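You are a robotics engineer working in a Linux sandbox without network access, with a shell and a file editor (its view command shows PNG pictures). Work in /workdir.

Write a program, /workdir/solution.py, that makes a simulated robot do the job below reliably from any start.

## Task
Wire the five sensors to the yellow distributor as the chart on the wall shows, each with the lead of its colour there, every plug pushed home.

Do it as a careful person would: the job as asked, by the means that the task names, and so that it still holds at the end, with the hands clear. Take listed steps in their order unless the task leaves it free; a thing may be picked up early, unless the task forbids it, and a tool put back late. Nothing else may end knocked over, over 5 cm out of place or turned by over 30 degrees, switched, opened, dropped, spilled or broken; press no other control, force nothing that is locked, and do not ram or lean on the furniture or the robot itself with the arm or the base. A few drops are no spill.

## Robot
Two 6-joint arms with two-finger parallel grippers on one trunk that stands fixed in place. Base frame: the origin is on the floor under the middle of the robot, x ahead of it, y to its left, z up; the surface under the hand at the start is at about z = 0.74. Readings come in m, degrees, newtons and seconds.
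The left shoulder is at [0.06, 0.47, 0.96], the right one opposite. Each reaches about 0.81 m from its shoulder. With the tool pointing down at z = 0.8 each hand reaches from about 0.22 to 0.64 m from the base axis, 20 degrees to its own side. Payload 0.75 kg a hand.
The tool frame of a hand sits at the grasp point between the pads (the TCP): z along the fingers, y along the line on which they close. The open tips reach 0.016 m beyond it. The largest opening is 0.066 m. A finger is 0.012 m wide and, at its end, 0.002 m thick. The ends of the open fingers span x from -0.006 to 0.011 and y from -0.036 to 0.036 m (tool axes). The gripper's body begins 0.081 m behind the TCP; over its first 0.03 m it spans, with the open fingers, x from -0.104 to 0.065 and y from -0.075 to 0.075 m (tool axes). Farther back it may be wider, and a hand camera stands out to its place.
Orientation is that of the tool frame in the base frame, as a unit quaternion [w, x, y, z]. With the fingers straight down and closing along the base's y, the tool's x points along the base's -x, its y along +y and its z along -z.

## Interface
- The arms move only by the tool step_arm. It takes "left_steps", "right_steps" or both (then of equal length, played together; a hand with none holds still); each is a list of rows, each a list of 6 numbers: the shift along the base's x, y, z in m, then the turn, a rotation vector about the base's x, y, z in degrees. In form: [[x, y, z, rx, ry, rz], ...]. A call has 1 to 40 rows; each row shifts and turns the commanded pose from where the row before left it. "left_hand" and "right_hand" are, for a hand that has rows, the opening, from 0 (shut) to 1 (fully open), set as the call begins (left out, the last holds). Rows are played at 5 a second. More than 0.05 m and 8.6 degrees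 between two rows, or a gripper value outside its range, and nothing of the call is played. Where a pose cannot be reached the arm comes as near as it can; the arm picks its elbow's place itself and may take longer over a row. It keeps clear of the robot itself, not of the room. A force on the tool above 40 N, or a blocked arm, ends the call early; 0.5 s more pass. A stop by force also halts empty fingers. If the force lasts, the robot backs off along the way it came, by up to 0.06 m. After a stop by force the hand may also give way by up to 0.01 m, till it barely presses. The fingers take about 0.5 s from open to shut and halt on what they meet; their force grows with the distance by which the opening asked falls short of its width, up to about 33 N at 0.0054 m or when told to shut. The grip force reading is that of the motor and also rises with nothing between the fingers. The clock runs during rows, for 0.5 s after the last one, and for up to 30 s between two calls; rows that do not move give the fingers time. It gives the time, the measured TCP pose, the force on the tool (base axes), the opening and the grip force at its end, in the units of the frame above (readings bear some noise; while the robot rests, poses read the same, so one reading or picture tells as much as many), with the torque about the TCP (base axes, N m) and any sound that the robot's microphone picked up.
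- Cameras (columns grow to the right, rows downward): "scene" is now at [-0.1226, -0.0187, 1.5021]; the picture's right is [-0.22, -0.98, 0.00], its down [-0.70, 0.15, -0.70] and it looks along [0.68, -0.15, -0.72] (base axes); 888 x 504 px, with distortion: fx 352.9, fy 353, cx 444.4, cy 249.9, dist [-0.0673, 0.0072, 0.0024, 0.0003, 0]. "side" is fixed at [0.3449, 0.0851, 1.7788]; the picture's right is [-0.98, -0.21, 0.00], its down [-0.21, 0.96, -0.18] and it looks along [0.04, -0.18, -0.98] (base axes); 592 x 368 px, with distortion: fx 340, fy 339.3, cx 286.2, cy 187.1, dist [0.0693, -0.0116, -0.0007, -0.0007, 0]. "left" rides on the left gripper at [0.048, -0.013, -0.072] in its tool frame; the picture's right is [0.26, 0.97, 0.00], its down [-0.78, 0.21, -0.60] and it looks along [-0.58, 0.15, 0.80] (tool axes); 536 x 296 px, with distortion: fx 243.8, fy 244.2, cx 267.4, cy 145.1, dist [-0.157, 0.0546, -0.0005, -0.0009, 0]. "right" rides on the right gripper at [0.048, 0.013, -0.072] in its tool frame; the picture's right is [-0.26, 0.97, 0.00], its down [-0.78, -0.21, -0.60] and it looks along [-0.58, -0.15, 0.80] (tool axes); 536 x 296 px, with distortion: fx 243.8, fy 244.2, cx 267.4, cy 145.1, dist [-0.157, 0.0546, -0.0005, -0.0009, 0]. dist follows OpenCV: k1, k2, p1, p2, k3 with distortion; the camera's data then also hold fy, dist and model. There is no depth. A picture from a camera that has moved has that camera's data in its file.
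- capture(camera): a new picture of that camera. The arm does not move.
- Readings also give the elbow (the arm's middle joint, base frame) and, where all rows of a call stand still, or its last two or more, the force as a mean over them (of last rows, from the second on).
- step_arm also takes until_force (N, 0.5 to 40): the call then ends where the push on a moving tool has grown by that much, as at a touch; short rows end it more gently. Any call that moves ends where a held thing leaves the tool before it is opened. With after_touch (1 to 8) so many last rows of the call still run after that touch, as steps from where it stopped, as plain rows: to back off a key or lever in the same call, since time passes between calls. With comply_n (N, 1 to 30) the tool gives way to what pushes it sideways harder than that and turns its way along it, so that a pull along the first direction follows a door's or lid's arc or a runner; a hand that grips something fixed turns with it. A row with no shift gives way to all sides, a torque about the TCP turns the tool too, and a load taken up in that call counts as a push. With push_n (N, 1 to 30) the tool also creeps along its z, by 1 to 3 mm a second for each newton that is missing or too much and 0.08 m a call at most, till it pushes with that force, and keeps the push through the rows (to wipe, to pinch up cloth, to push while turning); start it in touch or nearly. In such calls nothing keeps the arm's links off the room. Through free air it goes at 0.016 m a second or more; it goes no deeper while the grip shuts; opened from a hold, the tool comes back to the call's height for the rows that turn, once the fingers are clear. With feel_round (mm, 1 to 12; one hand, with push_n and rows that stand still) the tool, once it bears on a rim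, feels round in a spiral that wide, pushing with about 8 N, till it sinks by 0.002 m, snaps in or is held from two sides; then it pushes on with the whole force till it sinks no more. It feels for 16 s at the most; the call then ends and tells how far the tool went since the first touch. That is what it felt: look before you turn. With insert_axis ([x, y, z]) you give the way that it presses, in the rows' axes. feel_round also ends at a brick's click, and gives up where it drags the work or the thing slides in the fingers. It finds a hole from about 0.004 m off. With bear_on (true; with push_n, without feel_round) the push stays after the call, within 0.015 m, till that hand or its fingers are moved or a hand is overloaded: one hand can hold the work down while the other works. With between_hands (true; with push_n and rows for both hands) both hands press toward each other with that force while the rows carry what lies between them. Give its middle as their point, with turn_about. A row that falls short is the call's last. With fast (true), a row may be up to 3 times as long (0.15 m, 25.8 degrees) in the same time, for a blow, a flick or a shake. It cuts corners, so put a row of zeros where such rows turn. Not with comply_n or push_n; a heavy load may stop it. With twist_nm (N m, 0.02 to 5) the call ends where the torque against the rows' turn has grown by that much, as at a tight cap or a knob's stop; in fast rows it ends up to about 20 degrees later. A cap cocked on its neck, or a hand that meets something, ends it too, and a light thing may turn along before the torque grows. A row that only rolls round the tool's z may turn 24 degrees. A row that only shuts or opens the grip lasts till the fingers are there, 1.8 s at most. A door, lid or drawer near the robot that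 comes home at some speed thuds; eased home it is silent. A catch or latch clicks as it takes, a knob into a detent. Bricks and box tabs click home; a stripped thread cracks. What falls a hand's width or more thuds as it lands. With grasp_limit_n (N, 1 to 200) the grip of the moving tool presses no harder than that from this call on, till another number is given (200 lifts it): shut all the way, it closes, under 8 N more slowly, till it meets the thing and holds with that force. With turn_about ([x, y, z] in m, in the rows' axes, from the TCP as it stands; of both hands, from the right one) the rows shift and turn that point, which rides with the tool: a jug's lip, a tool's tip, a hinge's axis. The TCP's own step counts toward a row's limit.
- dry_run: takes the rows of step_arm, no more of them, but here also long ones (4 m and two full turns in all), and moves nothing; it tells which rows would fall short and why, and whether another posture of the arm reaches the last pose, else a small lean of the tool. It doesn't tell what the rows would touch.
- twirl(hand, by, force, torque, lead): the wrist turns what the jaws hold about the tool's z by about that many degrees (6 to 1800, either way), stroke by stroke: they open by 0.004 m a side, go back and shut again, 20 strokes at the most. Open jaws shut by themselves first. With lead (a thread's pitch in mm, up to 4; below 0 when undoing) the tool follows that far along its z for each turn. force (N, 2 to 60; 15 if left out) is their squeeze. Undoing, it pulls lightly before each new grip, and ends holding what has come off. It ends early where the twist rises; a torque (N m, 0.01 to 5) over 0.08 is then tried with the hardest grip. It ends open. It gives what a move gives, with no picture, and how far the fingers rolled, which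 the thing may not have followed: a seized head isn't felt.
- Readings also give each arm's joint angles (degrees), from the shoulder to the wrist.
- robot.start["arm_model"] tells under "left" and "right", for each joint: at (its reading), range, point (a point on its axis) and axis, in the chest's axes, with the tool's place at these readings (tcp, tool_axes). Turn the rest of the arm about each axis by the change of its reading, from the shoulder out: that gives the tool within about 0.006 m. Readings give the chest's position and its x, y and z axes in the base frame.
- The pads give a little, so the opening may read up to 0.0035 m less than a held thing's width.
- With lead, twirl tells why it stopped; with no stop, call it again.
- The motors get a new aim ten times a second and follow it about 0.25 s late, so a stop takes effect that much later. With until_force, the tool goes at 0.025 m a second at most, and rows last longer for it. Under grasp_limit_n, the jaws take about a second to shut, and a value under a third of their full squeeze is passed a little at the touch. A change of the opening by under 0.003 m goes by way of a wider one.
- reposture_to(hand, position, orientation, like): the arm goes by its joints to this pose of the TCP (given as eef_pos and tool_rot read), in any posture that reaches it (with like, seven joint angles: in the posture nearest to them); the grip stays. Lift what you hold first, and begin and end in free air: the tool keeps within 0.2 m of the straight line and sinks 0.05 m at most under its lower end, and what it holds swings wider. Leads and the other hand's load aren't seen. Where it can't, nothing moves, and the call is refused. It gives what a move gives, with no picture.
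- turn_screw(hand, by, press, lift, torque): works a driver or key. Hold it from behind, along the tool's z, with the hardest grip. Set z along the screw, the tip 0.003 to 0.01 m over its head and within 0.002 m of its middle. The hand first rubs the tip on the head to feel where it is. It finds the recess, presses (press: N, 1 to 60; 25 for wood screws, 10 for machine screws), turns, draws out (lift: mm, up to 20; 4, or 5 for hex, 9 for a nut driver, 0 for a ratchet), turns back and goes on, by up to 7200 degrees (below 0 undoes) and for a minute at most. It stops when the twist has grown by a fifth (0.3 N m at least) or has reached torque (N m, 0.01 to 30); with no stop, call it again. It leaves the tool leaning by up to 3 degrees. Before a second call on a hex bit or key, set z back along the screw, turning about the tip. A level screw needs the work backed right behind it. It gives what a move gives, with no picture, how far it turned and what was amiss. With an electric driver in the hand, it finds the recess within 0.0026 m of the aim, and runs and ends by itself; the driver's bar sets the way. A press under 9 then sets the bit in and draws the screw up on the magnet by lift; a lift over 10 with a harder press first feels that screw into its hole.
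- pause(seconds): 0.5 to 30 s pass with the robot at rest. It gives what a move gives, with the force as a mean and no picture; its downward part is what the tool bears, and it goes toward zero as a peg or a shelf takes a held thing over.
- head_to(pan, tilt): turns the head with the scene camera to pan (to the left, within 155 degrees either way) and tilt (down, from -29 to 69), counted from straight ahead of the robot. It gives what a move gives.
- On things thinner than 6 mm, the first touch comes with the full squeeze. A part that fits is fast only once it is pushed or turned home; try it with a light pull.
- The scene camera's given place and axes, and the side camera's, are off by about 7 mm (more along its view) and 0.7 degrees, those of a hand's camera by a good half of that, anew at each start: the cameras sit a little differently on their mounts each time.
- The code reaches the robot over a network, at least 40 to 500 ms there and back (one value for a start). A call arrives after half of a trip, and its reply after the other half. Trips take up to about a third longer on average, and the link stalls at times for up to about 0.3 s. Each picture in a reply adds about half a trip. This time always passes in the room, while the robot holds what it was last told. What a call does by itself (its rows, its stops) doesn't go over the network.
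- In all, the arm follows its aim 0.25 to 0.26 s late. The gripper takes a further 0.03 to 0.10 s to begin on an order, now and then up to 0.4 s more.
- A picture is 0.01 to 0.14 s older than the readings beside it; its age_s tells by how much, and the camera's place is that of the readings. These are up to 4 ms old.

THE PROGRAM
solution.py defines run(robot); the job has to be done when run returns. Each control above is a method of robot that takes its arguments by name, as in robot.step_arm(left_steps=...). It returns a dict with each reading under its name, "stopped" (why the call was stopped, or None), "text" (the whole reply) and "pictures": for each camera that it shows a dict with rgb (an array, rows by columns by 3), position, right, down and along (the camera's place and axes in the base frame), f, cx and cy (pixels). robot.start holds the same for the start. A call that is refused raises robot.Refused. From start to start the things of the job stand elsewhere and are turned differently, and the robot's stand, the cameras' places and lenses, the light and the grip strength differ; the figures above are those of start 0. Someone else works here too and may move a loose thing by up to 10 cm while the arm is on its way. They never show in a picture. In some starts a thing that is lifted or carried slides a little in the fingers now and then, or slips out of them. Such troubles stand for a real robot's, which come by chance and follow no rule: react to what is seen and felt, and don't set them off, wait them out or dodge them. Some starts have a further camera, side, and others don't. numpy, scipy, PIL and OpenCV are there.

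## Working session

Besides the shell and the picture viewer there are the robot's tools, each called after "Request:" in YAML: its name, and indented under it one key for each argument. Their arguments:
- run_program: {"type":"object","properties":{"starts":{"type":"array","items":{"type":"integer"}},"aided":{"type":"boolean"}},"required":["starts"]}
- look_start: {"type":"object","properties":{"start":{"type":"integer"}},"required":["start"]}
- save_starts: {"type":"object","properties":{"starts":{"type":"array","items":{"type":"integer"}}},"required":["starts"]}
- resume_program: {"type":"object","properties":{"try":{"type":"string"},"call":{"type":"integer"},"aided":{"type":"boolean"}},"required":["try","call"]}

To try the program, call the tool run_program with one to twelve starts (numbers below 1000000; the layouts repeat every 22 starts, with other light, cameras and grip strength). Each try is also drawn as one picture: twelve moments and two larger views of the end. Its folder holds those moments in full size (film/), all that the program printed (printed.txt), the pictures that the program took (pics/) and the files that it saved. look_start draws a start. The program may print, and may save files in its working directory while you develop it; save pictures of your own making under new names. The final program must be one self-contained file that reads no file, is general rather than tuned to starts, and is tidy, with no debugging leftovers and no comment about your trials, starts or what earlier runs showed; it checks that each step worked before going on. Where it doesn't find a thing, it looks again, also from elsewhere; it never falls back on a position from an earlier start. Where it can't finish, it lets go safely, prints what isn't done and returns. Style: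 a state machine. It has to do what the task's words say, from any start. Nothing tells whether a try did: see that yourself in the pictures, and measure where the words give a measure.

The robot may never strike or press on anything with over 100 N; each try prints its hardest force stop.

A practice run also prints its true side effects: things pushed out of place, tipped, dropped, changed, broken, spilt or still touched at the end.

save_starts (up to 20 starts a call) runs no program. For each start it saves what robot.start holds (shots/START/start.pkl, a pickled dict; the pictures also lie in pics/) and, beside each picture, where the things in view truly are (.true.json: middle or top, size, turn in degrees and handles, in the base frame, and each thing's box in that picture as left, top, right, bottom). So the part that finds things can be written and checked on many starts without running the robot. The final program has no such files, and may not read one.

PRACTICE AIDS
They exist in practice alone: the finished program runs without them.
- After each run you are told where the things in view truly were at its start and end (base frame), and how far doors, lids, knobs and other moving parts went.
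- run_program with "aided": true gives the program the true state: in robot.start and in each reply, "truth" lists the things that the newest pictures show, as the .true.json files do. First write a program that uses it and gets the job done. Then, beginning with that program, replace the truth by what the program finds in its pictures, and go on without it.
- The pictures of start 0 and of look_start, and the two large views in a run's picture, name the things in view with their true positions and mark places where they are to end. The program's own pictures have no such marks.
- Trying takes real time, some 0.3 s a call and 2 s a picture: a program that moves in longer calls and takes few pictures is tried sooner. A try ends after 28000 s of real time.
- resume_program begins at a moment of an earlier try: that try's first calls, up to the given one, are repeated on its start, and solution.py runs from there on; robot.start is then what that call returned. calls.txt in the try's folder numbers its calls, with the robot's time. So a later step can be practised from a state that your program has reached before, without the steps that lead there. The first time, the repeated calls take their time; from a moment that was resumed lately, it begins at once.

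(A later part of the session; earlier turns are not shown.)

```bash
cd /workdir && cat src/4_motion.py src/5_skills.py
```

```text
# ---------------------------------------------------------------- moving

def box_distance(points, boxes):
    """Distance from each point to the nearest of the boxes (low, high); negative inside."""
    nearest = np.full(points.shape[:-1], np.inf)
    for low, high in boxes:
        outside = np.maximum(np.array(low) - points, points - np.array(high))
        nearest = np.minimum(nearest, length(np.maximum(outside, 0)) + np.minimum(outside.max(-1), 0))
    return nearest


class Room:
    """What lies round the arms and what they have to keep clear of."""

    STAND = ((-1, -1, 0), (0.186, 1, 0.837))
    PLATE = ((-0.05, -0.162, TABLE_Z - 0.1), (0.146, 0.162, 0.749))

    def __init__(self, calibration, table_low, table_high):
        """The table's corners are counted from the panel."""
        self.calibration = calibration
        self.low, self.high = table_low, table_high
        self.plugged = {}

    def socket(self, socket):
        return self.calibration.from_panel(SOCKETS[socket])

    def table_corners(self):
        panel = self.calibration.values[:2]
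        return np.array([0.2, panel[1] + self.low[1] - 0.05]), panel + self.high + [0, 0.02]

    def fittings(self):
        """Boxes round the distributor, the sensors and the standing plugs, counted from the panel."""
        boxes = [((0.086, -0.104, TABLE_Z), (0.133, 0.104, SOCKETS[0, 2]))]
        boxes += [((-0.026, y - 0.018, TABLE_Z), (0.017, y + 0.018, z)) for _, y, z in SOCKETS[SENSORS]]
        return boxes + [(SOCKETS[k] - [0.006, 0.006, 0.02], SOCKETS[k] + [0.006, 0.006, 0.038]) for k in self.plugged]

    def distance(self, points):
        wall = self.high[0]
        walls = [((wall, -2, 0), (2, 2, 3)), ((wall - 0.02, -2, 1.08), (2, 2, 3)),
                 ((-2, -2, 0), (2, self.low[1] - 0.03, 0.83)), ((wall - 0.2, -2, 0), (2, self.low[1] - 0.05, 1.05))]
        near_panel = box_distance(self.calibration.to_panel(points), walls + self.fittings() + [self.PLATE])
        return np.minimum(np.minimum(near_panel, box_distance(points, [self.STAND])), points[..., 2] - TABLE_Z + 0.004)

    def off_plate(self, points):
        """Level distance from the panel's plate; negative over it."""
        return box_distance(self.calibration.to_panel(points) * [1, 1, 0] + (TABLE_Z - 0.05) * UP, [self.PLATE])

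    def table_space(self, points):
        """Distance from points on the table to its edges, the robot's stand and the panel."""
        local = self.calibration.to_panel(points)
        return np.min([points[..., 0] - self.STAND[1][0], self.high[0] - local[..., 0], self.high[1] - local[..., 1],
                       local[..., 1] - self.low[1], self.off_plate(points)], axis=0)

    def clearance(self, side, joints, opening):
        """Free space round the hand and forearm at each of these postures."""
        joints = np.nan_to_num(joints)
        centres, radii = arm_spheres(side, joints, opening)
        # The robot shuns its own stand by its readings, whatever their errors.
        as_read = arm_spheres(side, joints - self.calibration.joint_errors(side, joints), opening)[0]
        return (np.minimum(self.distance(centres), box_distance(as_read, [self.STAND])) - radii).min(-1)

    def tangle(self, side, joints, opening):
        """What share of the hand is among the cables of the finished leads at each of these postures."""
        leads = [(a, b) for a, b in product(self.plugged, repeat=2) if a < b and self.plugged[a] == self.plugged[b]]
        arches = [(spot - 0.03, spot + [0.03, 0.03, 0.095]) for ends in leads
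                  for spot in np.linspace(*SOCKETS[list(ends)], 4)]
        centres, radii = arm_spheres(side, np.nan_to_num(joints), opening)
        return np.clip((radii - box_distance(self.calibration.to_panel(centres), arches)) / 0.03, 0, 1).mean(-1)

    def plugs_in(self, view, colour, low, high):
        """The plugs of this colour that the picture shows lying within the rectangle, the likeliest first."""
        for box in self.fittings() + [((-0.05, -0.162, TABLE_Z), self.PLATE[1])] * (colour == "grey"):
            view.hide(self.calibration.from_panel(grid(*np.transpose(box))))
        table_low, table_high = self.table_corners()
        edge = np.array(self.STAND[1])
        shadow = edge[0] + (edge[0] - view.position[0]) * (edge[2] - LYING_Z) / max(view.position[2] - edge[2], 0.01)
        table_low[0] = max(table_low[0], shadow + 0.005)
        plugs = lying_plugs(view, colour, np.maximum(low[:2], table_low), np.minimum(high[:2], table_high))
        return [self.resting(view, plug) for plug in plugs]

    def traces(self, view, colour):
        """Where a picture from afar suggests plugs of this colour, or failing that its cable."""
        low, high = self.table_corners()
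        low = np.array([0.24, low[1]])
        plugs = self.plugs_in(view, colour, low, high)
        points = level_grid(low + [0.01, 0.08], high - [0.015, 0.05], LYING_Z, 0.002)
        amount = cv2.GaussianBlur(view.sample(points, surface_layers(view)[colour] * view.visible), (0, 0), 15)
        densest = points.reshape(-1, 3)[amount.argmax()]
        return [plug.at(GRIP_STATION) for plug in plugs[:2] if plug.score > 0.3] + [densest]

    def resting(self, view, plug):
        """Lifts the ends of a plug, taken to lie on the table, along the lines of sight where the plate is there."""
        ends = np.array([plug.at(0.012), plug.at(0.034)])
        lifted = ends + (view.position - ends) * (self.PLATE[1][2] - TABLE_Z) / (view.position[2] - LYING_Z)
        front, rear = np.where(self.off_plate(lifted)[:, None] < 0, lifted, ends)
        return Plug(front + 0.012 * unit(front - rear), unit(front - rear), plug.score)


class Arm:
    """One arm.  Poses and joint angles given to it and by it are true ones, corrected by the calibration."""

    def __init__(self, cell, side):
        self.cell, self.side = cell, side
        self.holding = False
        self.anchor = None

    def read(self, name):
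        return self.cell.readings[f"{self.side}_{name}"]

    def read_joints(self):
        sign = -1 if self.side == "left" else 1
        return np.radians(np.delete(self.read("joint angles"), 2) * [sign, 1, 1, sign, 1, sign])

    def errors(self, joints):
        return self.cell.calibration.joint_errors(self.side, joints)

    def joints(self):
        return self.read_joints() + self.errors(self.read_joints())

    def pose(self):
        tcp, axes, _ = forward(self.side, self.joints())
        return tcp + self.read("eef_pos") - forward(self.side, self.read_joints())[0], axes

    def play(self, rows, opening=None, **options):
        """Plays rows; tells whether they were stopped."""
        if opening is not None:
            options[f"{self.side}_hand"] = opening / FULL_OPENING
        parts = np.maximum(length(rows[:, :3]) / 0.048, length(rows[:, 3:]) / 8.4).astype(int) + 1
        rows = np.repeat(rows / parts[:, None], parts, axis=0)
        for first in range(0, len(rows), 40):
            options[f"{self.side}_steps"] = rows[first:first + 40].tolist()
            stopped = self.cell.call("step_arm", **options)["stopped"]
            if self.holding and self.read("width") < 0.007:
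                self.holding = False
                raise Setback(f"the plug slipped out of the {self.side} hand")
            if stopped:
                return True
        return False

    def hold(self, rows, opening=None, **options):
        return self.play(np.zeros((rows, 6)), opening, **options)

    def shift(self, offset, stride=0.02, **options):
        count = int(length(offset) / stride) + 1
        return self.play(np.tile(np.concatenate([offset / count, np.zeros(3)]), (count, 1)), **options)

    def rows(self, way, stride=0.035):
        return rows_along(self.side, way - self.errors(way), stride)

    def follow(self, way, stride=0.035, **options):
        if self.play(self.rows(way, stride), **options):
            raise Setback(f"the {self.side} arm was stopped on its way")

    def touch_down(self, reach, level=np.inf):
        """Goes down till the hand, or what it holds, bears on something; short of the level it presses harder first."""
        for force in (5, 5, 5, 8, 12):
            before = self.pose()[0][2]
            stopped = self.shift(-reach * UP, stride=0.004, until_force=force)
            height = self.pose()[0][2]
            if stopped and before - height < 0.002 and height < level:
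                return
            reach = 0.012 + max(height - level, 0)

    def raised(self, joints, height, back=0.0):
        """The posture with the TCP as far toward this height, and back toward the robot, as the arm gets it."""
        tcp, axes, _ = forward(self.side, joints)
        trials = inverse(self.side, tcp + np.linspace(1, 0, 6)[:, None] * [-back, 0, max(height - tcp[2], 0)], axes)
        usable = (joint_room(trials) > -0.15) & (np.abs(trials - joints).max(-1) < 1.5)
        return trials[usable.argmax()] if usable.any() else joints

    def detours(self, start, goal, floor):
        """Postures to go through so that the hand rises to the floor's height before it crosses, plain ones first."""
        for height, back in grid([floor, floor + 0.05, floor - 0.04], [0.0, 0.05]):
            first, last = self.raised(start, height, back), self.raised(goal, height, back)
            yield first, last
            yield first, self.raised(sweep(self.side, first, last, 3)[1], height + 0.03, 0.05), last
        random = np.random.default_rng(0)
        for scatter in np.linspace(0.1, 0.6, 120):
            first, last = (self.raised(joints, floor - random.uniform(0, 0.1), random.uniform(-0.03, 0.08))
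                           for joints in (start, goal))
            middle = first + random.uniform(0.2, 0.8) * (last - first) + scatter * random.standard_normal(6)
            if joint_room(middle) > 0 and forward(self.side, middle)[0][2] > floor - 0.06:
                yield first, middle, last

    def free_ways(self, start, goal, floor):
        """Ways to the goal that are free and on which a lead that is plugged in at the anchor stays slack."""
        width, room = self.read("width"), self.cell.room
        at_ends = room.clearance(self.side, np.array([start, goal]), width)
        for stops in self.detours(start, goal, floor):
            stops = (start, *stops, goal)
            way = np.concatenate([sweep(self.side, a, b, 30) for a, b in zip(stops, stops[1:])])
            tcp = forward(self.side, way)[0]
            spans = np.zeros(2) if self.anchor is None else length(tcp - self.anchor)
            needed = np.min([ends - 0.003 + 0.1 * length(tcp - tcp[k]) for k, ends in zip((0, -1), at_ends)], axis=0)
            if (spans.max() < max(spans[0], spans[-1], 0.24) + 0.012
                    and (room.clearance(self.side, way, width) > np.minimum(needed, 0.012)).all()):
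                yield way

    def route(self, goal, floor, start=None):
        """The plainest free way to the goal, unless one of the next few brushes much less cable."""
        if not np.isfinite(goal).all():
            raise Setback(f"the pose is out of the {self.side} arm's reach")
        best, least = None, np.inf
        for way in islice(self.free_ways(self.joints() if start is None else start, goal, floor), 8):
            brushing = length(np.diff(way, axis=0)) @ self.cell.room.tangle(self.side, way[1:], self.read("width"))
            if brushing < 0.75 * least:
                best, least = way, brushing
            if least < 0.003:
                break
        if best is None:
            raise Setback(f"there is no free way for the {self.side} arm")
        return best

    def travel(self, goal, floor=0.95, stride=0.035, **options):
        """Goes to a posture by a free way; after a stop it tries once more, slowly."""
        if self.play(self.rows(self.route(goal, floor), stride), **options):
            self.follow(self.route(goal, floor), stride / 2, **options)

    def rest_joints(self):
        return inverse(self.side, np.array([0.3, SHOULDER[self.side][1], 1.03]), tool_axes(0.0, 0.0))

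    def rest(self):
        if np.abs(self.joints() - self.rest_joints()).max() > 0.1:
            self.travel(self.rest_joints())

    def settle(self, tcp, axes, tolerance, **options):
        """Comes down on a pose closely.

        Friction leaves each joint behind its aim, but always by the same amount when it arrives from the same side.
        So the arm backs up and comes down again with its aim corrected, until it is there.
        """
        goal = inverse(self.side, tcp, axes)
        rise = inverse(self.side, tcp + 0.012 * UP, axes) - goal
        if not np.isfinite(rise).all() or np.abs(goal - self.joints()).max() > 1.2:
            raise Setback(f"the pose is out of the {self.side} arm's reach")
        above = goal + np.copysign(np.maximum(np.abs(rise), np.radians([0.9, 0.6, 0.8, 1.5, 1.5, 1.5])), rise)
        for attempt in range(4):
            here, turn = self.pose()
            if attempt and length(here - tcp) < tolerance and np.abs(turn - axes).max() < 0.02:
                break
            now = self.joints()
            stops = np.concatenate([np.linspace(now, above, int(length(tcp - here) / 0.015) + 2),
                                    np.linspace(above, goal, 4)[1:]])
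            rows = rows_between(*forward(self.side, stops - self.errors(stops))[:2])
            rows[0, :3] -= here - forward(self.side, now)[0]
            if self.play(np.concatenate([rows, np.zeros((1, 6))]), **options):
                raise Setback(f"the {self.side} hand met something")

    def mount(self, view):
        """Where the readings put the camera of this picture, in the tool's axes."""
        tcp, axes, _ = forward(self.side, self.read_joints())
        return (view.position - tcp) @ axes, axes.T @ view.axes

    def look(self):
        """A picture from the hand's camera, with the camera's true place."""
        view = View(self.cell.call("capture", camera=self.side)["pictures"][self.side])
        view.mount = self.mount(view)
        view.position, view.axes = self.cell.calibration.camera(self.side, self.read_joints(), view.mount)
        hide_fingers(view, *self.pose(), self.read("width"))
        return view

    def viewpoints(self, target, distances, tilts, aim):
        """Free postures from which the camera sees the target along the aim (tool axes): joints, tilts, distances."""
        options = grid(np.radians(np.arange(-180, 180, 15)), np.radians(tilts), distances)
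        axes = tool_axes(options[:, 0], options[:, 1])
        mirror = np.array([1, -1 if self.side == "left" else 1, 1])
        in_tool = mirror * ([0.048, 0.013, -0.072] + options[:, 2:] * unit(np.array(aim)))
        tcp = target - turned(axes, in_tool)
        joints = inverse(self.side, tcp, axes)
        usable = np.flatnonzero((joint_room(joints) > 0.02) & (tcp[:, 2] > TABLE_Z + 0.05))
        usable = usable[self.cell.room.clearance(self.side, joints[usable], FULL_OPENING) > 0.025]
< truncated lines 274-446 >
...), heading(0.0)))[1]), aim.direction)


def upright_axes(held, azimuth):
    """Tool axes, facing the azimuth, in which the held plug points straight down."""
    axes = tool_axes(0.0, np.arctan2(held.direction[0], held.direction[2]))
    roll = Rotation.from_rotvec(np.cross(axes @ held.direction, -UP)).as_matrix()
    return rot_z(azimuth) @ roll @ axes


def insertion_options(arm, held, socket):
    """Azimuths from which the arm could push the held plug into the socket, and the ease of each."""
    room = arm.cell.room
    azimuths = np.radians(np.arange(-130, 131, 5))
    axes = upright_axes(held, azimuths)
    seated = room.socket(socket) - SEAT_DEPTH * UP - axes @ held.tip
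    tcps = [seated - back * axes[..., 2] for back in (0.0, 0.02, 0.045)] + [seated + 0.04 * UP]
    joints = inverse(arm.side, np.stack(tcps), axes)
    space = room.clearance(arm.side, joints[:3], 0.016).min(0)
    return azimuths, np.minimum(np.minimum(joint_room(joints).min(0) / 0.35, (space + 0.003) / 0.016), 1)


def insertion_tangle(arm, held, socket, azimuths):
    """How much the hand would be among other cables when it has pushed the plug in from each azimuth."""
    room, axes = arm.cell.room, upright_axes(held, azimuths)
    seated = inverse(arm.side, room.socket(socket) - SEAT_DEPTH * UP - axes @ held.tip, axes)
    return room.tangle(arm.side, seated, NARROW_OPENING)


def plug_near(cell, view, colour, expected, within):
    """The plug of this colour that the picture shows near the expected one."""
    middle = expected.at(GRIP_STATION)
    found = cell.room.plugs_in(view, colour, middle - within - 0.025, middle + within + 0.025)
    guesses = [expected] + [plug for plug in found[:2] if length(plug.at(GRIP_STATION) - middle) < within]
    plugs = [fit_lying(view, guess) for guess in guesses]
    best = max(plugs, key=lambda plug: plug.score + 2 * tint(view, colour, plug))
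    print("near", len(plugs), best.score, tint(view, colour, best))
    if tint(view, colour, best) < 0.15:
        raise Setback(f"the {colour} plug is not where it was expected")
    return best


def plugs_round(room, view, colour, spot):
    """The plugs of this colour that seem to lie round the spot, the likeliest first; over 1, a score is certain."""
    plugs = [fit_lying(view, guess) for guess in room.plugs_in(view, colour, spot - 0.17, spot + 0.17)[:3]
             if guess.score > 0.2]
    for plug in plugs:
        plug.score = tint(view, colour, plug) / {"grey": 0.35, "orange": 0.52}.get(colour, 0.45)
    return sorted(plugs, key=lambda plug: -plug.score)


def shut(arm, widest=0.013):
    """Shuts the fingers hard; tells whether a plug is between them."""
    arm.hold(4, opening=0.0, grasp_limit_n=FULL_GRIP)
    print("width", arm.read("width"))
    arm.holding = 0.009 < arm.read("width") < widest
    return arm.holding


def approach_plug(grip, colour, plug):
    """Brings the open fingers just over the plug, guided by the hand's camera; gives the plug as seen last."""
    arm = grip.arm
    for _ in range(3):
        nearby = length((arm.pose()[0] - plug.tip)[:2]) < 0.07
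        arm.travel(grip.joints(plug, 0.03), floor=0.79 if nearby else 0.91, opening=0.042)
        before, plug = plug, plug_near(arm.cell, arm.look(), colour, plug, 0.06)
        if grip.ease(plug) < -0.4:
            raise Setback(f"the {colour} plug lies awkwardly for this grip")
        if length(plug.tip - before.tip) < 0.02:
            break
    tcp, axes = grip.pose(plug)
    arm.settle(tcp + 0.008 * UP, axes, 0.002, opening=GRIP_OPENING)
    return plug


def shut_on_plug(grip, colour, plug):
    """Sets the fingers down beside the plug, checks by sight and shuts them; gives the plug's place in the hand."""
    arm, aim = grip.arm, grip.aim()
    for last in (False, True):
        arm.touch_down(0.026)
        plug = plug_near(arm.cell, arm.look(), colour, plug, 0.03)
        seen = plug.to_tool(*arm.pose())
        error = seen.at(GRIP_STATION) - aim.at(GRIP_STATION)
        along, above = error @ aim.direction, -(arm.pose()[1] @ error)[2]
        askew = abs(np.arcsin(seen.direction[1]))
        print("grip error", np.array([along, error[1], above]) * 1e3, np.degrees(askew), np.degrees(plug.direction[2]))
        if (np.abs([along, error[1], max(above, 0)]) < ([0.007] * 3 if last else [0.0035, 0.007, 0.005])).all() and askew < 0.7:
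            break
        if last:
            raise Setback(f"the fingers don't get round the {colour} plug")
        arm.shift(0.015 * UP, stride=0.005)
        tcp, axes = grip.pose(plug)
        arm.settle(tcp + 0.012 * UP, axes, 0.002)
    if not shut(arm):
        raise Setback(f"the fingers missed the {colour} plug")
    direction = unit(seen.direction * [1, 0, 1])
    return Plug(grip.hold().at(GRIP_STATION) + (GRIP_STATION + along) * direction, direction)


def grip_anew(grip):
    """Loosens the fingers so that the plug drops flat, follows it if it slides, and shuts them; tells if they hold it."""
    arm = grip.arm
    arm.holding = False
    arm.hold(4, opening=LOOSE_OPENING)
    for _ in range(3):
        view, aim = arm.look(), grip.aim().from_tool(*arm.pose())
        fits = [fit_lying(view, Plug(aim.at(back), aim.direction)) for back in np.linspace(-0.027, 0.027, 7)]
        plug = max(fits, key=lambda plug: plug.score - 5 * length(plug.tip - aim.tip))
        slide = (plug.tip - aim.tip) @ aim.direction
        print("slide", slide * 1e3, plug.score)
        if abs(slide) < 0.004:
            break
        arm.shift(slide * aim.direction + 0.003 * UP, stride=0.005)
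        arm.touch_down(0.012)
    return shut(arm)


def held_plug(arm, view, held):
    """Where the plug sits in the fingers now, allowing that it has slid or turned since it was held so."""
    tcp, axes = arm.pose()
    closing = axes[:, 1]
    expected = held.from_tool(tcp, axes)

    def fit(guess, doubt):
        ray = unit(guess.at(GRIP_STATION) - view.position)
        return fit_plug(view, guess, [doubt * guess.direction, doubt * ray, 0.0007 * closing],
                        [40 * doubt * closing, 0.015 * np.cross(closing, guess.direction)])

    def moved(slide, pivot):
        direction = Rotation.from_rotvec(pivot * closing).apply(expected.direction)
        return Plug(expected.at(GRIP_STATION) + (GRIP_STATION + slide) * direction, direction)

    fits = [fit(moved(slide, 0.0), 0.004) for slide in (0.0, -0.007, 0.007)]
    if max(plug.score for plug in fits) < 1.4:
        fits += [fit(moved(slide, pivot), 0.004) for slide, pivot in grid([-0.012, 0.0], [-0.95, -0.5, 0.5])]
    return fit(max(fits, key=lambda plug: plug.score - 4 * length(plug.tip - expected.tip)), 0.002).to_tool(tcp, axes)


def stands_out(held):
    """How far the held plug's tip is beyond the fingers, along the plug."""
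    return (held.tip - FINGER_END) @ held.direction


def seen_mouths(view, sockets):
    """Where the picture shows the mouths of the sockets, by how much they are all off, and which show as empty."""
    steps = 0.001 * grid(np.arange(-8, 9), np.arange(-8, 9), [0])
    scores = ring_score(view, sockets[:, None] + steps) - 10 * length(steps)
    centres, scores = centre_rings(view, sockets + steps[scores.argmax(1)])
    shown = (scores > 0.45) & (length(sockets - view.position) < 0.34)
    rays = unit(centres - view.position)
    across = np.eye(3) - rays[:, :, None] * rays[:, None]
    errors = 0.003 * length(sockets - view.position)
    shift = np.zeros(3)
    for tolerance in (0.004, 0.0015, 0.0007):
        misses = length(turned(across, centres - sockets - shift))
        weighted = across * (shown / (1 + (misses / tolerance) ** 2) ** 2 / errors ** 2)[:, None, None]
        prior = np.diag(np.array([0.003, 0.003, 0.0015]) ** -2)
        shift = np.linalg.solve(weighted.sum(0) + prior, turned(weighted, centres - sockets).sum(0))
    return centres, shift, shown & (misses < 0.0015)


def clear_mouths(view, room):
    """The mouths, as this picture shows them, of those sockets in which it would show a plug well."""
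    sockets = room.socket(slice(None))
    mouths, _, shown = seen_mouths(view, sockets)
    shown &= view.sees(mouths[:, None] + np.linspace(0, 0.03, 4)[:, None] * UP).all(1)
    print("mouths", np.flatnonzero(shown), length(sockets - view.position)[shown] * 100)
    return {socket: mouths[socket] for socket in np.flatnonzero(shown & (length(sockets - view.position) < 0.3))}


def look_unchanged(before, now, sockets):
    """Which sockets look the same in two pictures that were taken from one place."""
    def change(points):
        first, second = (np.log(view.sample(points, cv2.GaussianBlur(view.image, (0, 0), 0.7)) + 20)
                         for view in (before, now))
        return second - first

    exposure = np.median(change(level_grid(sockets.min(0) - 0.03, sockets.max(0) + 0.03, 0.76, 0.004)), axis=(0, 1))
    over_sockets = sockets[:, None] + grid([0.0], np.linspace(-0.004, 0.004, 5), np.linspace(0.0, 0.024, 7))
    return length(change(over_sockets) - exposure).mean(1) < 0.17


def is_home(looks, colour, presses):
    """Whether these pairs of a view and the mouth in it show a plug all the way in; each press allows a little more."""
    if not looks:
        return presses > 0
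    height, clearness = standing_height(looks)
    emptiness = np.mean([centre_rings(view, mouth[None], [0.0004])[1][0] for view, mouth in looks])
    print("   standing", colour, looks[0][1][:2], len(looks), height * 1e3, clearness, emptiness)
    return (emptiness < 0.46 and clearness > (0.93 if colour == "grey" else 1.1) - 0.1 * presses
            and height < 0.0013 + 0.0004 * presses)


def line_up(arm, held, socket, azimuth):
    """Looks at the plug and its socket together from just over it; gives the plug's place in the hand and the mouth."""
    sockets = arm.cell.room.socket(slice(None))
    mouth = sockets[socket]
    for height in (0.01, 0.0075):
        axes = upright_axes(held, azimuth)
        arm.settle(mouth + height * UP - axes @ held.tip, axes, 0.002)
        view = arm.look()
        before, held = held, held_plug(arm, view, held)
        _, shift, shown = seen_mouths(view, sockets)
        print("low look", shift * 1e3, np.flatnonzero(shown), (held.tip - before.tip) * 1e3, held.score)
        mouth = sockets[socket] + shift
        if shown[socket] and length(held.tip - before.tip) < 0.003:
            break
    return held, mouth


def push_down(arm, rows):
    """Pushes the held plug down, and a little backward, since the push bends a slanted hand forward."""
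    fingers = arm.pose()[1][:, 2]
    arm.hold(rows, push_n=16, insert_axis=unit(0.8 * fingers[2] * fingers * [1, 1, 0] - UP).tolist())


def push_home(arm, start):
    """Lowers the held plug into the socket, feels for the hole and pushes; tells whether the plug snapped in.

    The start is the TCP at which the plug's tip is at the socket's mouth.
    """
    sounds, first = arm.cell.sounds, len(arm.cell.sounds)

    def depth():
        print("  depth", (arm.pose()[0] - start) * 1e3, arm.read("contact_force"))
        return (start - arm.pose()[0])[2]

    def snapped():
        return sounds[first:][-1:] == ["snap"]

    arm.shift(-0.016 * UP, stride=0.003, until_force=5)
    arm.hold(3, push_n=10, feel_round=2 if depth() > 0.003 else 4, insert_axis=DOWNWARD)
    if snapped() or depth() > 0.0025 and length((start - arm.pose()[0])[:2]) < 0.007:
        push_down(arm, 6)
    return depth() > SEAT_DEPTH / 2 and snapped()


def brush_socket(arm, start, axes):
    """Winds the held plug's pin outward from the start, just over the socket's top, to push a cable off it."""
    arm.settle(start + 0.003 * UP, axes, 0.001)
    angles = np.radians(np.arange(0, 781, 20))
    spiral = np.minimum(0.0014 * angles, 0.01)[:, None] * heading(angles)
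    arm.play(np.c_[np.diff(spiral, axis=0), np.zeros((len(angles) - 1, 3))])
    print("brushed", (arm.pose()[0] - start) * 1e3, arm.read("contact_force"))
    arm.shift(0.025 * UP, stride=0.008)


def grip_standing(grip, socket, azimuth):
    """Takes a plug that stands in its socket, centred on it by sight; gives its place in the hand, or None."""
    arm, held = grip.arm, grip.hold()
    axes = upright_axes(held, azimuth)
    seated = Plug(arm.cell.room.socket(socket) - PIN_END * UP, -UP)
    tcp = arm.cell.room.socket(socket) - SEAT_DEPTH * UP - axes @ held.tip
    arm.travel(inverse(arm.side, tcp - 0.13 * axes[:, 2], axes), opening=NARROW_OPENING)
    arm.follow(sweep(arm.side, arm.joints(), inverse(arm.side, tcp - 0.04 * axes[:, 2], axes)), stride=0.02)
    arm.settle(tcp - 0.012 * axes[:, 2], axes, 0.003)
    closing = axes[:, 1]
    seen = fit_plug(arm.look(), seated, [0.0015 * closing, 0.003 * UP], [0.04 * np.cross(closing, UP)], PIN_END)
    aside = (seen.at(GRIP_STATION) - seated.at(GRIP_STATION)) @ closing
    print("standing seen", aside * 1e3, (seen.tip - seated.tip) * 1e3, seen.score)
    if seen.score > 1.1 and abs(aside) < 0.003:
        tcp = tcp + aside * closing
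    arm.settle(tcp, axes, 0.001)
    print("standing grip", (arm.pose()[0] - tcp) * 1e3)
    return held if shut(arm, 0.016) else None


def let_go(arm, retreat, opening=GRIP_OPENING):
    arm.holding, arm.anchor = False, None
    arm.hold(3, opening=opening, grasp_limit_n=FULL_GRIP)
    arm.shift(retreat, stride=0.012)


def back_off(arm):
    """Lets go of a standing plug and draws the hand far back along its fingers, so that any cable slides off it."""
    let_go(arm, 0.008 * UP - 0.03 * arm.pose()[1][:, 2], NARROW_OPENING)
    tcp, axes = arm.pose()
    way = inverse(arm.side, tcp - np.linspace(0, 0.17, 18)[:, None] * axes[:, 2], axes)
    smooth = np.abs(np.diff(way, axis=0, prepend=way[:1])).max(-1) < 0.3
    free = np.logical_and.accumulate(smooth & (joint_room(way) > -0.12))
    if free.sum() > 2:
        arm.follow(way[free], stride=0.018)


def lay_flat(grip, place, floor):
    """Takes the held plug to a place on the table and sets it down with an eased grip, in which it turns flat."""
    tcp, axes = grip.pose(place)
    grip.arm.travel(grip.joints(place, 0.04), floor=floor, stride=0.025)
    grip.arm.settle(tcp + 0.02 * UP, axes, 0.005)
    grip.arm.hold(2, grasp_limit_n=EASED_GRIP)
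    print("eased", grip.arm.read("width"), grip.arm.read("gripper_force"))
    grip.arm.touch_down(0.034, tcp[2] + 0.001)


def trail(arm, start, goal):
    """Lifts a loose lead so that it hangs from the start posture, sets its free plug down and goes on to the goal."""
    tcp, axes, _ = forward(arm.side, start)
    arm.travel(start, floor=tcp[2] + 0.08, stride=0.025)
    arm.hold(6)
    onward = (forward(arm.side, goal)[0] - tcp) * [1, 1, 0]
    touched = inverse(arm.side, tcp - 0.05 * UP + 0.05 * onward, axes)
    if not np.isfinite(touched).all():
        raise Setback("the way down is out of reach")
    way = arm.route(goal, 0.0, start=touched)
    arm.follow(np.concatenate([sweep(arm.side, arm.joints(), touched), way]), stride=0.018)
```

```bash
cd /workdir && sed -n 270,388p src/4_motion.py && sed -n 1,62p src/5_skills.py
```

```text
        tcp = target - turned(axes, in_tool)
        joints = inverse(self.side, tcp, axes)
        usable = np.flatnonzero((joint_room(joints) > 0.02) & (tcp[:, 2] > TABLE_Z + 0.05))
        usable = usable[self.cell.room.clearance(self.side, joints[usable], FULL_OPENING) > 0.025]
        return joints[usable], options[usable, 1], options[usable, 2]


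class Cell:
    """The robot with what it knows of its surroundings."""

    def __init__(self, robot):
        self.robot = robot
        self.readings = robot.start
        self.arms = {side: Arm(self, side) for side in SIDES}
        self.calibration = Calibration(np.zeros(2), 0.0)
        self.room = None
        self.sounds = []

    def call(self, name, **arguments):
        try:
            reply = getattr(self.robot, name)(**arguments)
        except self.robot.Refused as refusal:
            raise Setback(f"{name} was refused: {refusal}") from refusal
        if "left_eef_pos" in reply:
            self.readings = reply
        self.sounds += [sound for sound in ("snap", "pop") if sound in str(reply.get("heard"))]
        return reply

    def use(self, arm):
        """Gets the other arm out of the way."""
        for other in self.arms.values():
            if other is not arm:
                other.rest()

    def scene(self, pan, tilt):
        """A picture from the head, moved by the error with which the head first saw the panel."""
        self.call("head_to", pan=pan, tilt=tilt)
        view = View(self.call("capture", camera="scene")["pictures"]["scene"])
        view.position[:2] += (self.calibration.values - self.calibration.guess)[:2]
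        return view

    def overview(self):
        """A picture of the table from the head, with both arms out of the way."""
        self.use(None)
        return self.scene(-6, 48)

    def look_from(self, arm, joints):
        self.use(arm)
        arm.travel(joints, opening=FULL_OPENING)
        arm.hold(1)
        return arm.look()

    def look_down(self, spot, tilt):
        """A picture of a spot on the table from the hand that gets there most easily with about this tilt, or None."""
        options = []
        for arm in self.arms.values():
            joints, tilts, distances = arm.viewpoints(spot, [0.22, 0.27], range(-40, 41, 16), (-0.44, -0.13, 0.89))
            costs = (2 * np.abs(tilts - tilt) + 0.4 * length(joints - arm.joints()) - 2 * distances
                     + 30 * self.room.tangle(arm.side, joints, FULL_OPENING))
            options += zip(costs, [arm] * len(costs), joints)
        return self.look_from(*min(options, key=lambda option: option[0])[1:]) if options else None

    def lookouts(self):
        """Arms and postures for oblique pictures of both rows of sockets, with the hand over the cables to come."""
        wanted = [(SOCKETS[PORTS].mean(0), bearing, 0.91) for bearing in (-0.5, 0.0, 0.5)]
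        wanted += [(SOCKETS[k], bearing, 0.86) for k in (7, 9) for bearing in (-0.35, 0.35)]
        chosen = []
        for place, bearing, lowest in wanted:
            spot, options = self.calibration.from_panel(place + 0.012 * UP), []
            for arm in self.arms.values():
                joints, tilts, distances = arm.viewpoints(spot, np.arange(0.18, 0.3, 0.015), [18, 24, 30, 36],
                                                          (-0.31, -0.09, 0.95))
                tcp, axes, _ = forward(arm.side, joints)
                costs = (3 * length(unit(axes[..., 2] * [1, 1, 0]) - heading(bearing)) - np.sin(tilts + 0.3) / distances
                         + 60 * np.maximum(lowest - tcp[:, 2], 0) - np.minimum(joint_room(joints), 0.3))
                options += zip(costs, [arm] * len(costs), joints)
            chosen += [min(options, key=lambda option: option[0])[1:]] if options else []
        return sorted(chosen, key=lambda lookout: lookout[0].side)

    def survey(self):
        """Finds the panel and the table; gives the wiring on the chart."""
        for arm in self.arms.values():
            arm.follow(sweep(arm.side, arm.joints(), arm.rest_joints()), opening=FULL_OPENING)
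        for pan, tilt in ((-6, 46), (-6, 36), (10, 50), (-22, 50), (0, 58)):
            view = self.scene(pan, tilt)
            distributor = find_distributor(view)
            if distributor is None:
                continue
            middle, along = distributor
            yaw = np.arctan2(-along[0], along[1])
            panel_at = middle - 0.1 * heading(yaw)
            low, high = find_table(view, panel_at)
            wiring = read_chart(view, high[0], panel_at[1])
            if wiring:
                self.calibration = Calibration(panel_at, yaw)
                self.room = Room(self.calibration, low - panel_at[:2], high - panel_at[:2])
                return wiring
        raise Setback("the distributor or the chart can't be seen")

    def calibrate(self, arm):
        """Looks at the sockets from postures that differ as much as they can, until enough pictures agree."""
        middle = self.calibration.from_panel(np.array([0.055, 0.0, 0.775]))
        joints, tilts, _ = arm.viewpoints(middle, [0.19, 0.24, 0.3], [-35, -15, 5, 20, 35, 50], (-0.36, -0.1, 0.93))
        chosen = [np.argmin(np.abs(tilts) + 0.2 * length(joints - arm.joints()))]
        weighted = joints * [1.5, 1.5, 1.5, 1, 1.5, 0.6]
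        while len(chosen) < min(14, len(joints)):
            chosen.append(length(weighted[:, None] - weighted[chosen]).min(1).argmax())
        for batch in (chosen[:1], chosen[1:8], chosen[8:]):
            while batch and self.calibration.agreeing(arm.side) < 7:
                nearest = min(batch, key=lambda k: length(joints[k] - arm.joints()))
                batch.remove(nearest)
                arm.travel(joints[nearest], floor=0.88)
                arm.hold(1)
                view = arm.look()
                rings = find_rings(view, self.calibration.from_panel(SOCKETS))
                self.calibration.add(Sighting(arm.side, arm.read_joints(), view.mount, rings))
        arm.rest()
        if self.calibration.agreeing(arm.side) < 5:
            raise Setback(f"the {arm.side} camera doesn't find the sockets")


# ---------------------------------------------------------------- handling plugs

SLANT = np.radians(42)
FINGER_END = np.array([0.0, 0.0, 0.016])
GRIP_OPENING, NARROW_OPENING, LOOSE_OPENING = 0.026, 0.02, 0.016
SEAT_DEPTH = 0.0107
EASED_GRIP, FULL_GRIP = 4, 200
DOWNWARD = [0, 0, -1]


@dataclass
class Grip:
    """A way to take a lying plug: the fingers lean toward its tip; the camera is on the tip's side unless flipped."""
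    arm: Arm
    lean: float = SLANT
    flipped: bool = False
    skew: float = 0.0

    def pose(self, plugs):
        yaw = np.arctan2(plugs.direction[..., 1], plugs.direction[..., 0]) + self.skew
        axes = tool_axes(yaw, self.lean) if self.flipped else tool_axes(yaw + np.pi, -self.lean)
        station = GRIP_STATION + 0.004 * (np.sin(SLANT) - abs(np.sin(self.lean)))
        finger_end = plugs.at(station) + 0.006 * (abs(np.sin(self.lean)) - 1) * UP
        return finger_end - axes @ FINGER_END, axes

    def joints(self, plugs, height=0.0):
        tcp, axes = self.pose(plugs)
        return inverse(self.arm.side, tcp + height * UP, axes)

    def ease(self, plugs):
        """How comfortably the arm can grip there and lift again, up to 1; negative where it can't."""
        joints = np.stack([self.joints(plugs), self.joints(plugs, 0.05)])
        ease = np.array(np.minimum(joint_room(joints).min(0) / 0.25, 1))
        reached = ease > -0.5
        space = self.arm.cell.room.clearance(self.arm.side, joints[:, reached], GRIP_OPENING).min(0)
        ease[reached] = np.minimum(ease[reached], (space - 0.001) / 0.008)
        return ease.clip(-1, 1)

    def blocked(self, plug):
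        """Whether a finger would come down on the panel's plate while the plug lies lower."""
        tcp, axes = self.pose(plug)
        ends = tcp + (FINGER_END + grid([-0.005, 0.005], [-GRIP_OPENING / 2, GRIP_OPENING / 2], [0])) @ axes.T
        return plug.at(GRIP_STATION)[2] < LYING_Z + 0.005 and self.arm.cell.room.off_plate(ends).min() < 0.002

    def squared(self):
        return replace(self, skew=0.0)

    def aim(self):
        """Where a plug that lies flat is in the tool's axes when the fingers are about to shut."""
        plug = Plug(np.zeros(3), heading(0.0))
        return plug.to_tool(*self.squared().pose(plug))

    def hold(self):
        """Where the plug is held: the squeeze draws it a little deeper between the fingers."""
        aim = self.aim()
        return Plug(aim.tip + 0.0025 * (UP @ self.squared().pose(Plug(np.zeros(3), heading(0.0)))[1]), aim.direction)


def upright_axes(held, azimuth):
    """Tool axes, facing the azimuth, in which the held plug points straight down."""
```

```bash
cd /workdir && cat src/6_plan.py
```

```text
# ---------------------------------------------------------------- choosing places and grips

class Planner:
    """Judges grips and places for one lead, from a picture of the table.  Each setback adds chance to its choices."""

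    def __init__(self, cell, view, colour, setbacks):
        self.cell, self.room, self.view = cell, cell.room, view
        layers = surface_layers(view)
        self.clutter = cv2.GaussianBlur((1 - layers["table"] - layers[colour]).clip(0, 1) * view.visible, (0, 0), 1.0)
        self.setbacks, self.used = setbacks, []
        self.random = np.random.default_rng(setbacks)

    def chance(self, *shape):
        return min(0.12 * self.setbacks, 0.5) * self.random.standard_normal(shape)

    def use(self, place):
        """Notes that a plug is laid here, so that the next choice differs if this doesn't help."""
        self.used.append(place.at(GRIP_STATION))
        self.setbacks += 1

    def best(self, places):
        """The best of the scored places, or None if there are none."""
        return places[(places.score + self.chance(len(places.score))).argmax()] if len(places.score) else None

    def inserters(self, socket):
        """The arms that can push a plug into the socket, with their ease."""
        eases = {arm: insertion_options(arm, Grip(arm).hold(), socket)[1].max() for arm in self.cell.arms.values()}
        return {arm: ease for arm, ease in eases.items() if ease > min(0.15, max(eases.values()) - 0.01)}

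    def places(self, middles, yaws):
        """Plugs lying at these points, scored by the bare table round them."""
        directions = heading(yaws)
        middles = np.c_[middles[:, :2], np.full(len(middles), LYING_Z)]
        places = Plug(middles + GRIP_STATION * directions, directions)
        space = np.min([self.room.table_space(places.at(station)) for station in (0.0, PLUG_LENGTH)], axis=0)
        around = middles[:, None] + 0.0075 * grid(np.arange(-3, 4), np.arange(-3, 4), [0])
        untidiness = np.minimum(4 * self.view.sample(around, self.clutter).mean(-1), 1)
        worn = sum(length(middles - spot) < 0.04 for spot in self.used)
        places.score = 40 * np.minimum(space - 0.025, 0) - 1.2 * untidiness - 0.7 * worn
        return places

    def table_places(self, anchor):
        """Places all over the table, or within the reach of a lead that is plugged in at the anchor."""
        low, high = self.room.table_corners()
        step = 0.02 if anchor is None else 0.015
        options = grid(np.arange(0.225, high[0], step), np.arange(low[1], high[1], step), np.radians(range(0, 360, 15)))
        usable = self.room.table_space(options) > 0.02
        if anchor is not None:
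            usable &= length(options[:, :2] - self.room.socket(anchor)[:2]) < 0.21
        return self.places(options[usable], options[usable, 2])

    @staticmethod
    def strain(places, point):
        """How much cable it takes from each plug to the point, and by what angle it bends on the way."""
        offset = (point - places.at(PLUG_LENGTH)) * [1, 1, 0]
        bend = np.arccos(np.clip(-(unit(offset) * places.direction).sum(-1), -1, 1))
        return length(offset) + 0.03 * (bend - np.sin(bend)), bend

    def prospects(self, places, socket):
        """How well plugs that come to lie about so could be taken to the socket."""
        return np.max([worth * np.mean([Grip(arm, lean, skew=skew).ease(places) for skew in (-0.3, 0.3)], axis=0)
                       + min(ease, 0.6) for arm, ease in self.inserters(socket).items()
                       for lean, worth in ((SLANT, 2.0), (0.44, 1.3), (0.09, 1.3))], axis=0)

    def landings(self, first, second):
        """Where the free plug could be laid on the way to the first socket, scored for its own way to the second."""
        yaws, radii = grid(np.radians(range(0, 360, 8)), [0.12, 0.15, 0.175]).T
        places = self.places(self.room.socket(first) + radii[:, None] * heading(yaws), yaws)
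        from_edge = places.at(GRIP_STATION)[:, 0] - self.room.STAND[1][0]
        places.score += self.prospects(places, second) + 3 * radii + 30 * np.minimum(from_edge - 0.075, 0)
        return places

    def first_merit(self, first, second, seen_at):
        """The prospects of a loose lead if it goes into this socket first; better if it needn't change hands."""
        ease = max(min(ease, 0.6) + 0.8 * (length(seen_at - SHOULDER[arm.side]) < 0.62)
                   for arm, ease in self.inserters(first).items())
        return ease + self.landings(first, second).score.max() + self.chance()

    def hanging(self, arm, spots, axes, hang):
        """Postures from which the free plug hangs just over the spots, and whether they are free."""
        joints = inverse(arm.side, spots + 0.02 * UP - hang, axes)
        return joints, np.minimum(joint_room(joints), self.room.clearance(arm.side, joints, 0.012) - 0.015) > 0

    def landing(self, arm, held, azimuth, first, second):
        """The best landing for the free plug and the posture from which to let it down."""
        places = self.landings(first, second)
        turns = np.radians([0, -25, 25, -50, 50])[:, None]
        joints, free = self.hanging(arm, places.at(-0.015), upright_axes(held, azimuth + turns),
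                                    0.04 * heading(azimuth + turns) - 0.28 * UP)
        if not free.any():
            raise Setback("there is no place for the free plug")
        merits = places.score + self.chance(len(places.score)) - 0.3 * np.abs(turns) - 99 * ~free
        turn, place = np.unravel_index(merits.argmax(), merits.shape)
        return places[place], joints[turn, place]

    def reachable(self, places, grip, joints):
        """Those places that the grip can reach, scored also by its ease and by how far the joints have to turn."""
        ease = grip.ease(places)
        places = places[ease > 0.1]
        there = grip.joints(places)
        places.score += (ease[ease > 0.1] - 0.15 * np.abs(there - joints).max(-1)
                         - 4 * self.room.tangle(grip.arm.side, there, GRIP_OPENING))
        return places

    def reseating_place(self, arm, joints, anchor, rest):
        """Where the arm can lay its plug and take it again at a slant; the lead's other end is at the rest."""
        places = self.reachable(self.table_places(anchor), Grip(arm), joints)
        needed, bend = self.strain(places, rest)
        places.score -= 0.4 * bend + (3 if anchor is None else 15) * np.maximum(needed - 0.15, 0)
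        return self.best(places if anchor is None else places[needed < 0.205])

    def handing_place(self, grip, joints, anchor, socket):
        """Where the grip can leave its plug for a better grip."""
        places = self.table_places(anchor)
        if anchor is None:
            behind = places.at(0.25)
            tcp, axes = grip.pose(places)
            free = self.hanging(grip.arm, behind, axes, -0.055 * places.direction - 0.325 * UP)[1]
            over_plate = self.room.off_plate(behind) < 0.02
            places.score += free + np.where(over_plate, -0.5, 30 * np.minimum(self.room.table_space(behind) - 0.02, 0))
        else:
            needed, bend = self.strain(places, self.room.socket(anchor))
            places.score -= bend
            places = places[(needed < 0.165) & (bend < 0.9)]
        places = self.reachable(places, grip, joints)
        prospects = self.prospects(places, socket)
        places.score += 1.5 * prospects
        return self.best(places[prospects > 0.4])

    def standing_grip(self, socket, leans):
        """The grip, with one of these leans, and the azimuth for taking the plug that stands in the socket."""
        options = []
        for arm, lean in product(self.cell.arms.values(), leans):
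            held = Grip(arm, lean).hold()
            azimuths, ease = insertion_options(arm, held, socket)
            merits = (np.minimum(ease, 0.7) + 0.6 * lean - 0.2 * np.abs(azimuths) + self.chance(len(ease))
                      - 1.5 * insertion_tangle(arm, held, socket, azimuths))
            options.append((merits.max(), Grip(arm, lean), azimuths[merits.argmax()]))
        return max(options, key=lambda option: option[0])[1:]

    def grips(self, plugs, socket):
        """Possible grips as (plug, grip, what has to follow), the best first."""
        inserters, options = self.inserters(socket), []
        for plug, arm, flipped, lean, skew in product(plugs, self.cell.arms.values(), (False, True),
                                                      (SLANT, 0.44, 0.09, -0.35, -0.66), (0, -0.25, 0.25, -0.48, 0.48)):
            grip = Grip(arm, lean, flipped, skew)
            ease = grip.ease(plug)
            if ease > 0.05:
                suits = arm in inserters and not flipped and lean > 0
                then, worth = ("carry", 2.4) if suits and lean == SLANT else ("reseat", 1.4) if suits else ("hand on", 0)
                merit = worth + min(ease, 0.8) + suits * min(inserters.get(arm, 0), 0.6) + 2 * plug.score
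                merit -= 1.8 * abs(skew) + 0.4 * abs(lean - 0.5) + 2 * grip.blocked(plug)
                merit -= 5 * self.room.tangle(arm.side, grip.joints(plug), GRIP_OPENING)
                options.append((merit + self.chance(), plug, grip, then))
        return [option[1:] for option in sorted(options, key=lambda option: -option[0])]
```

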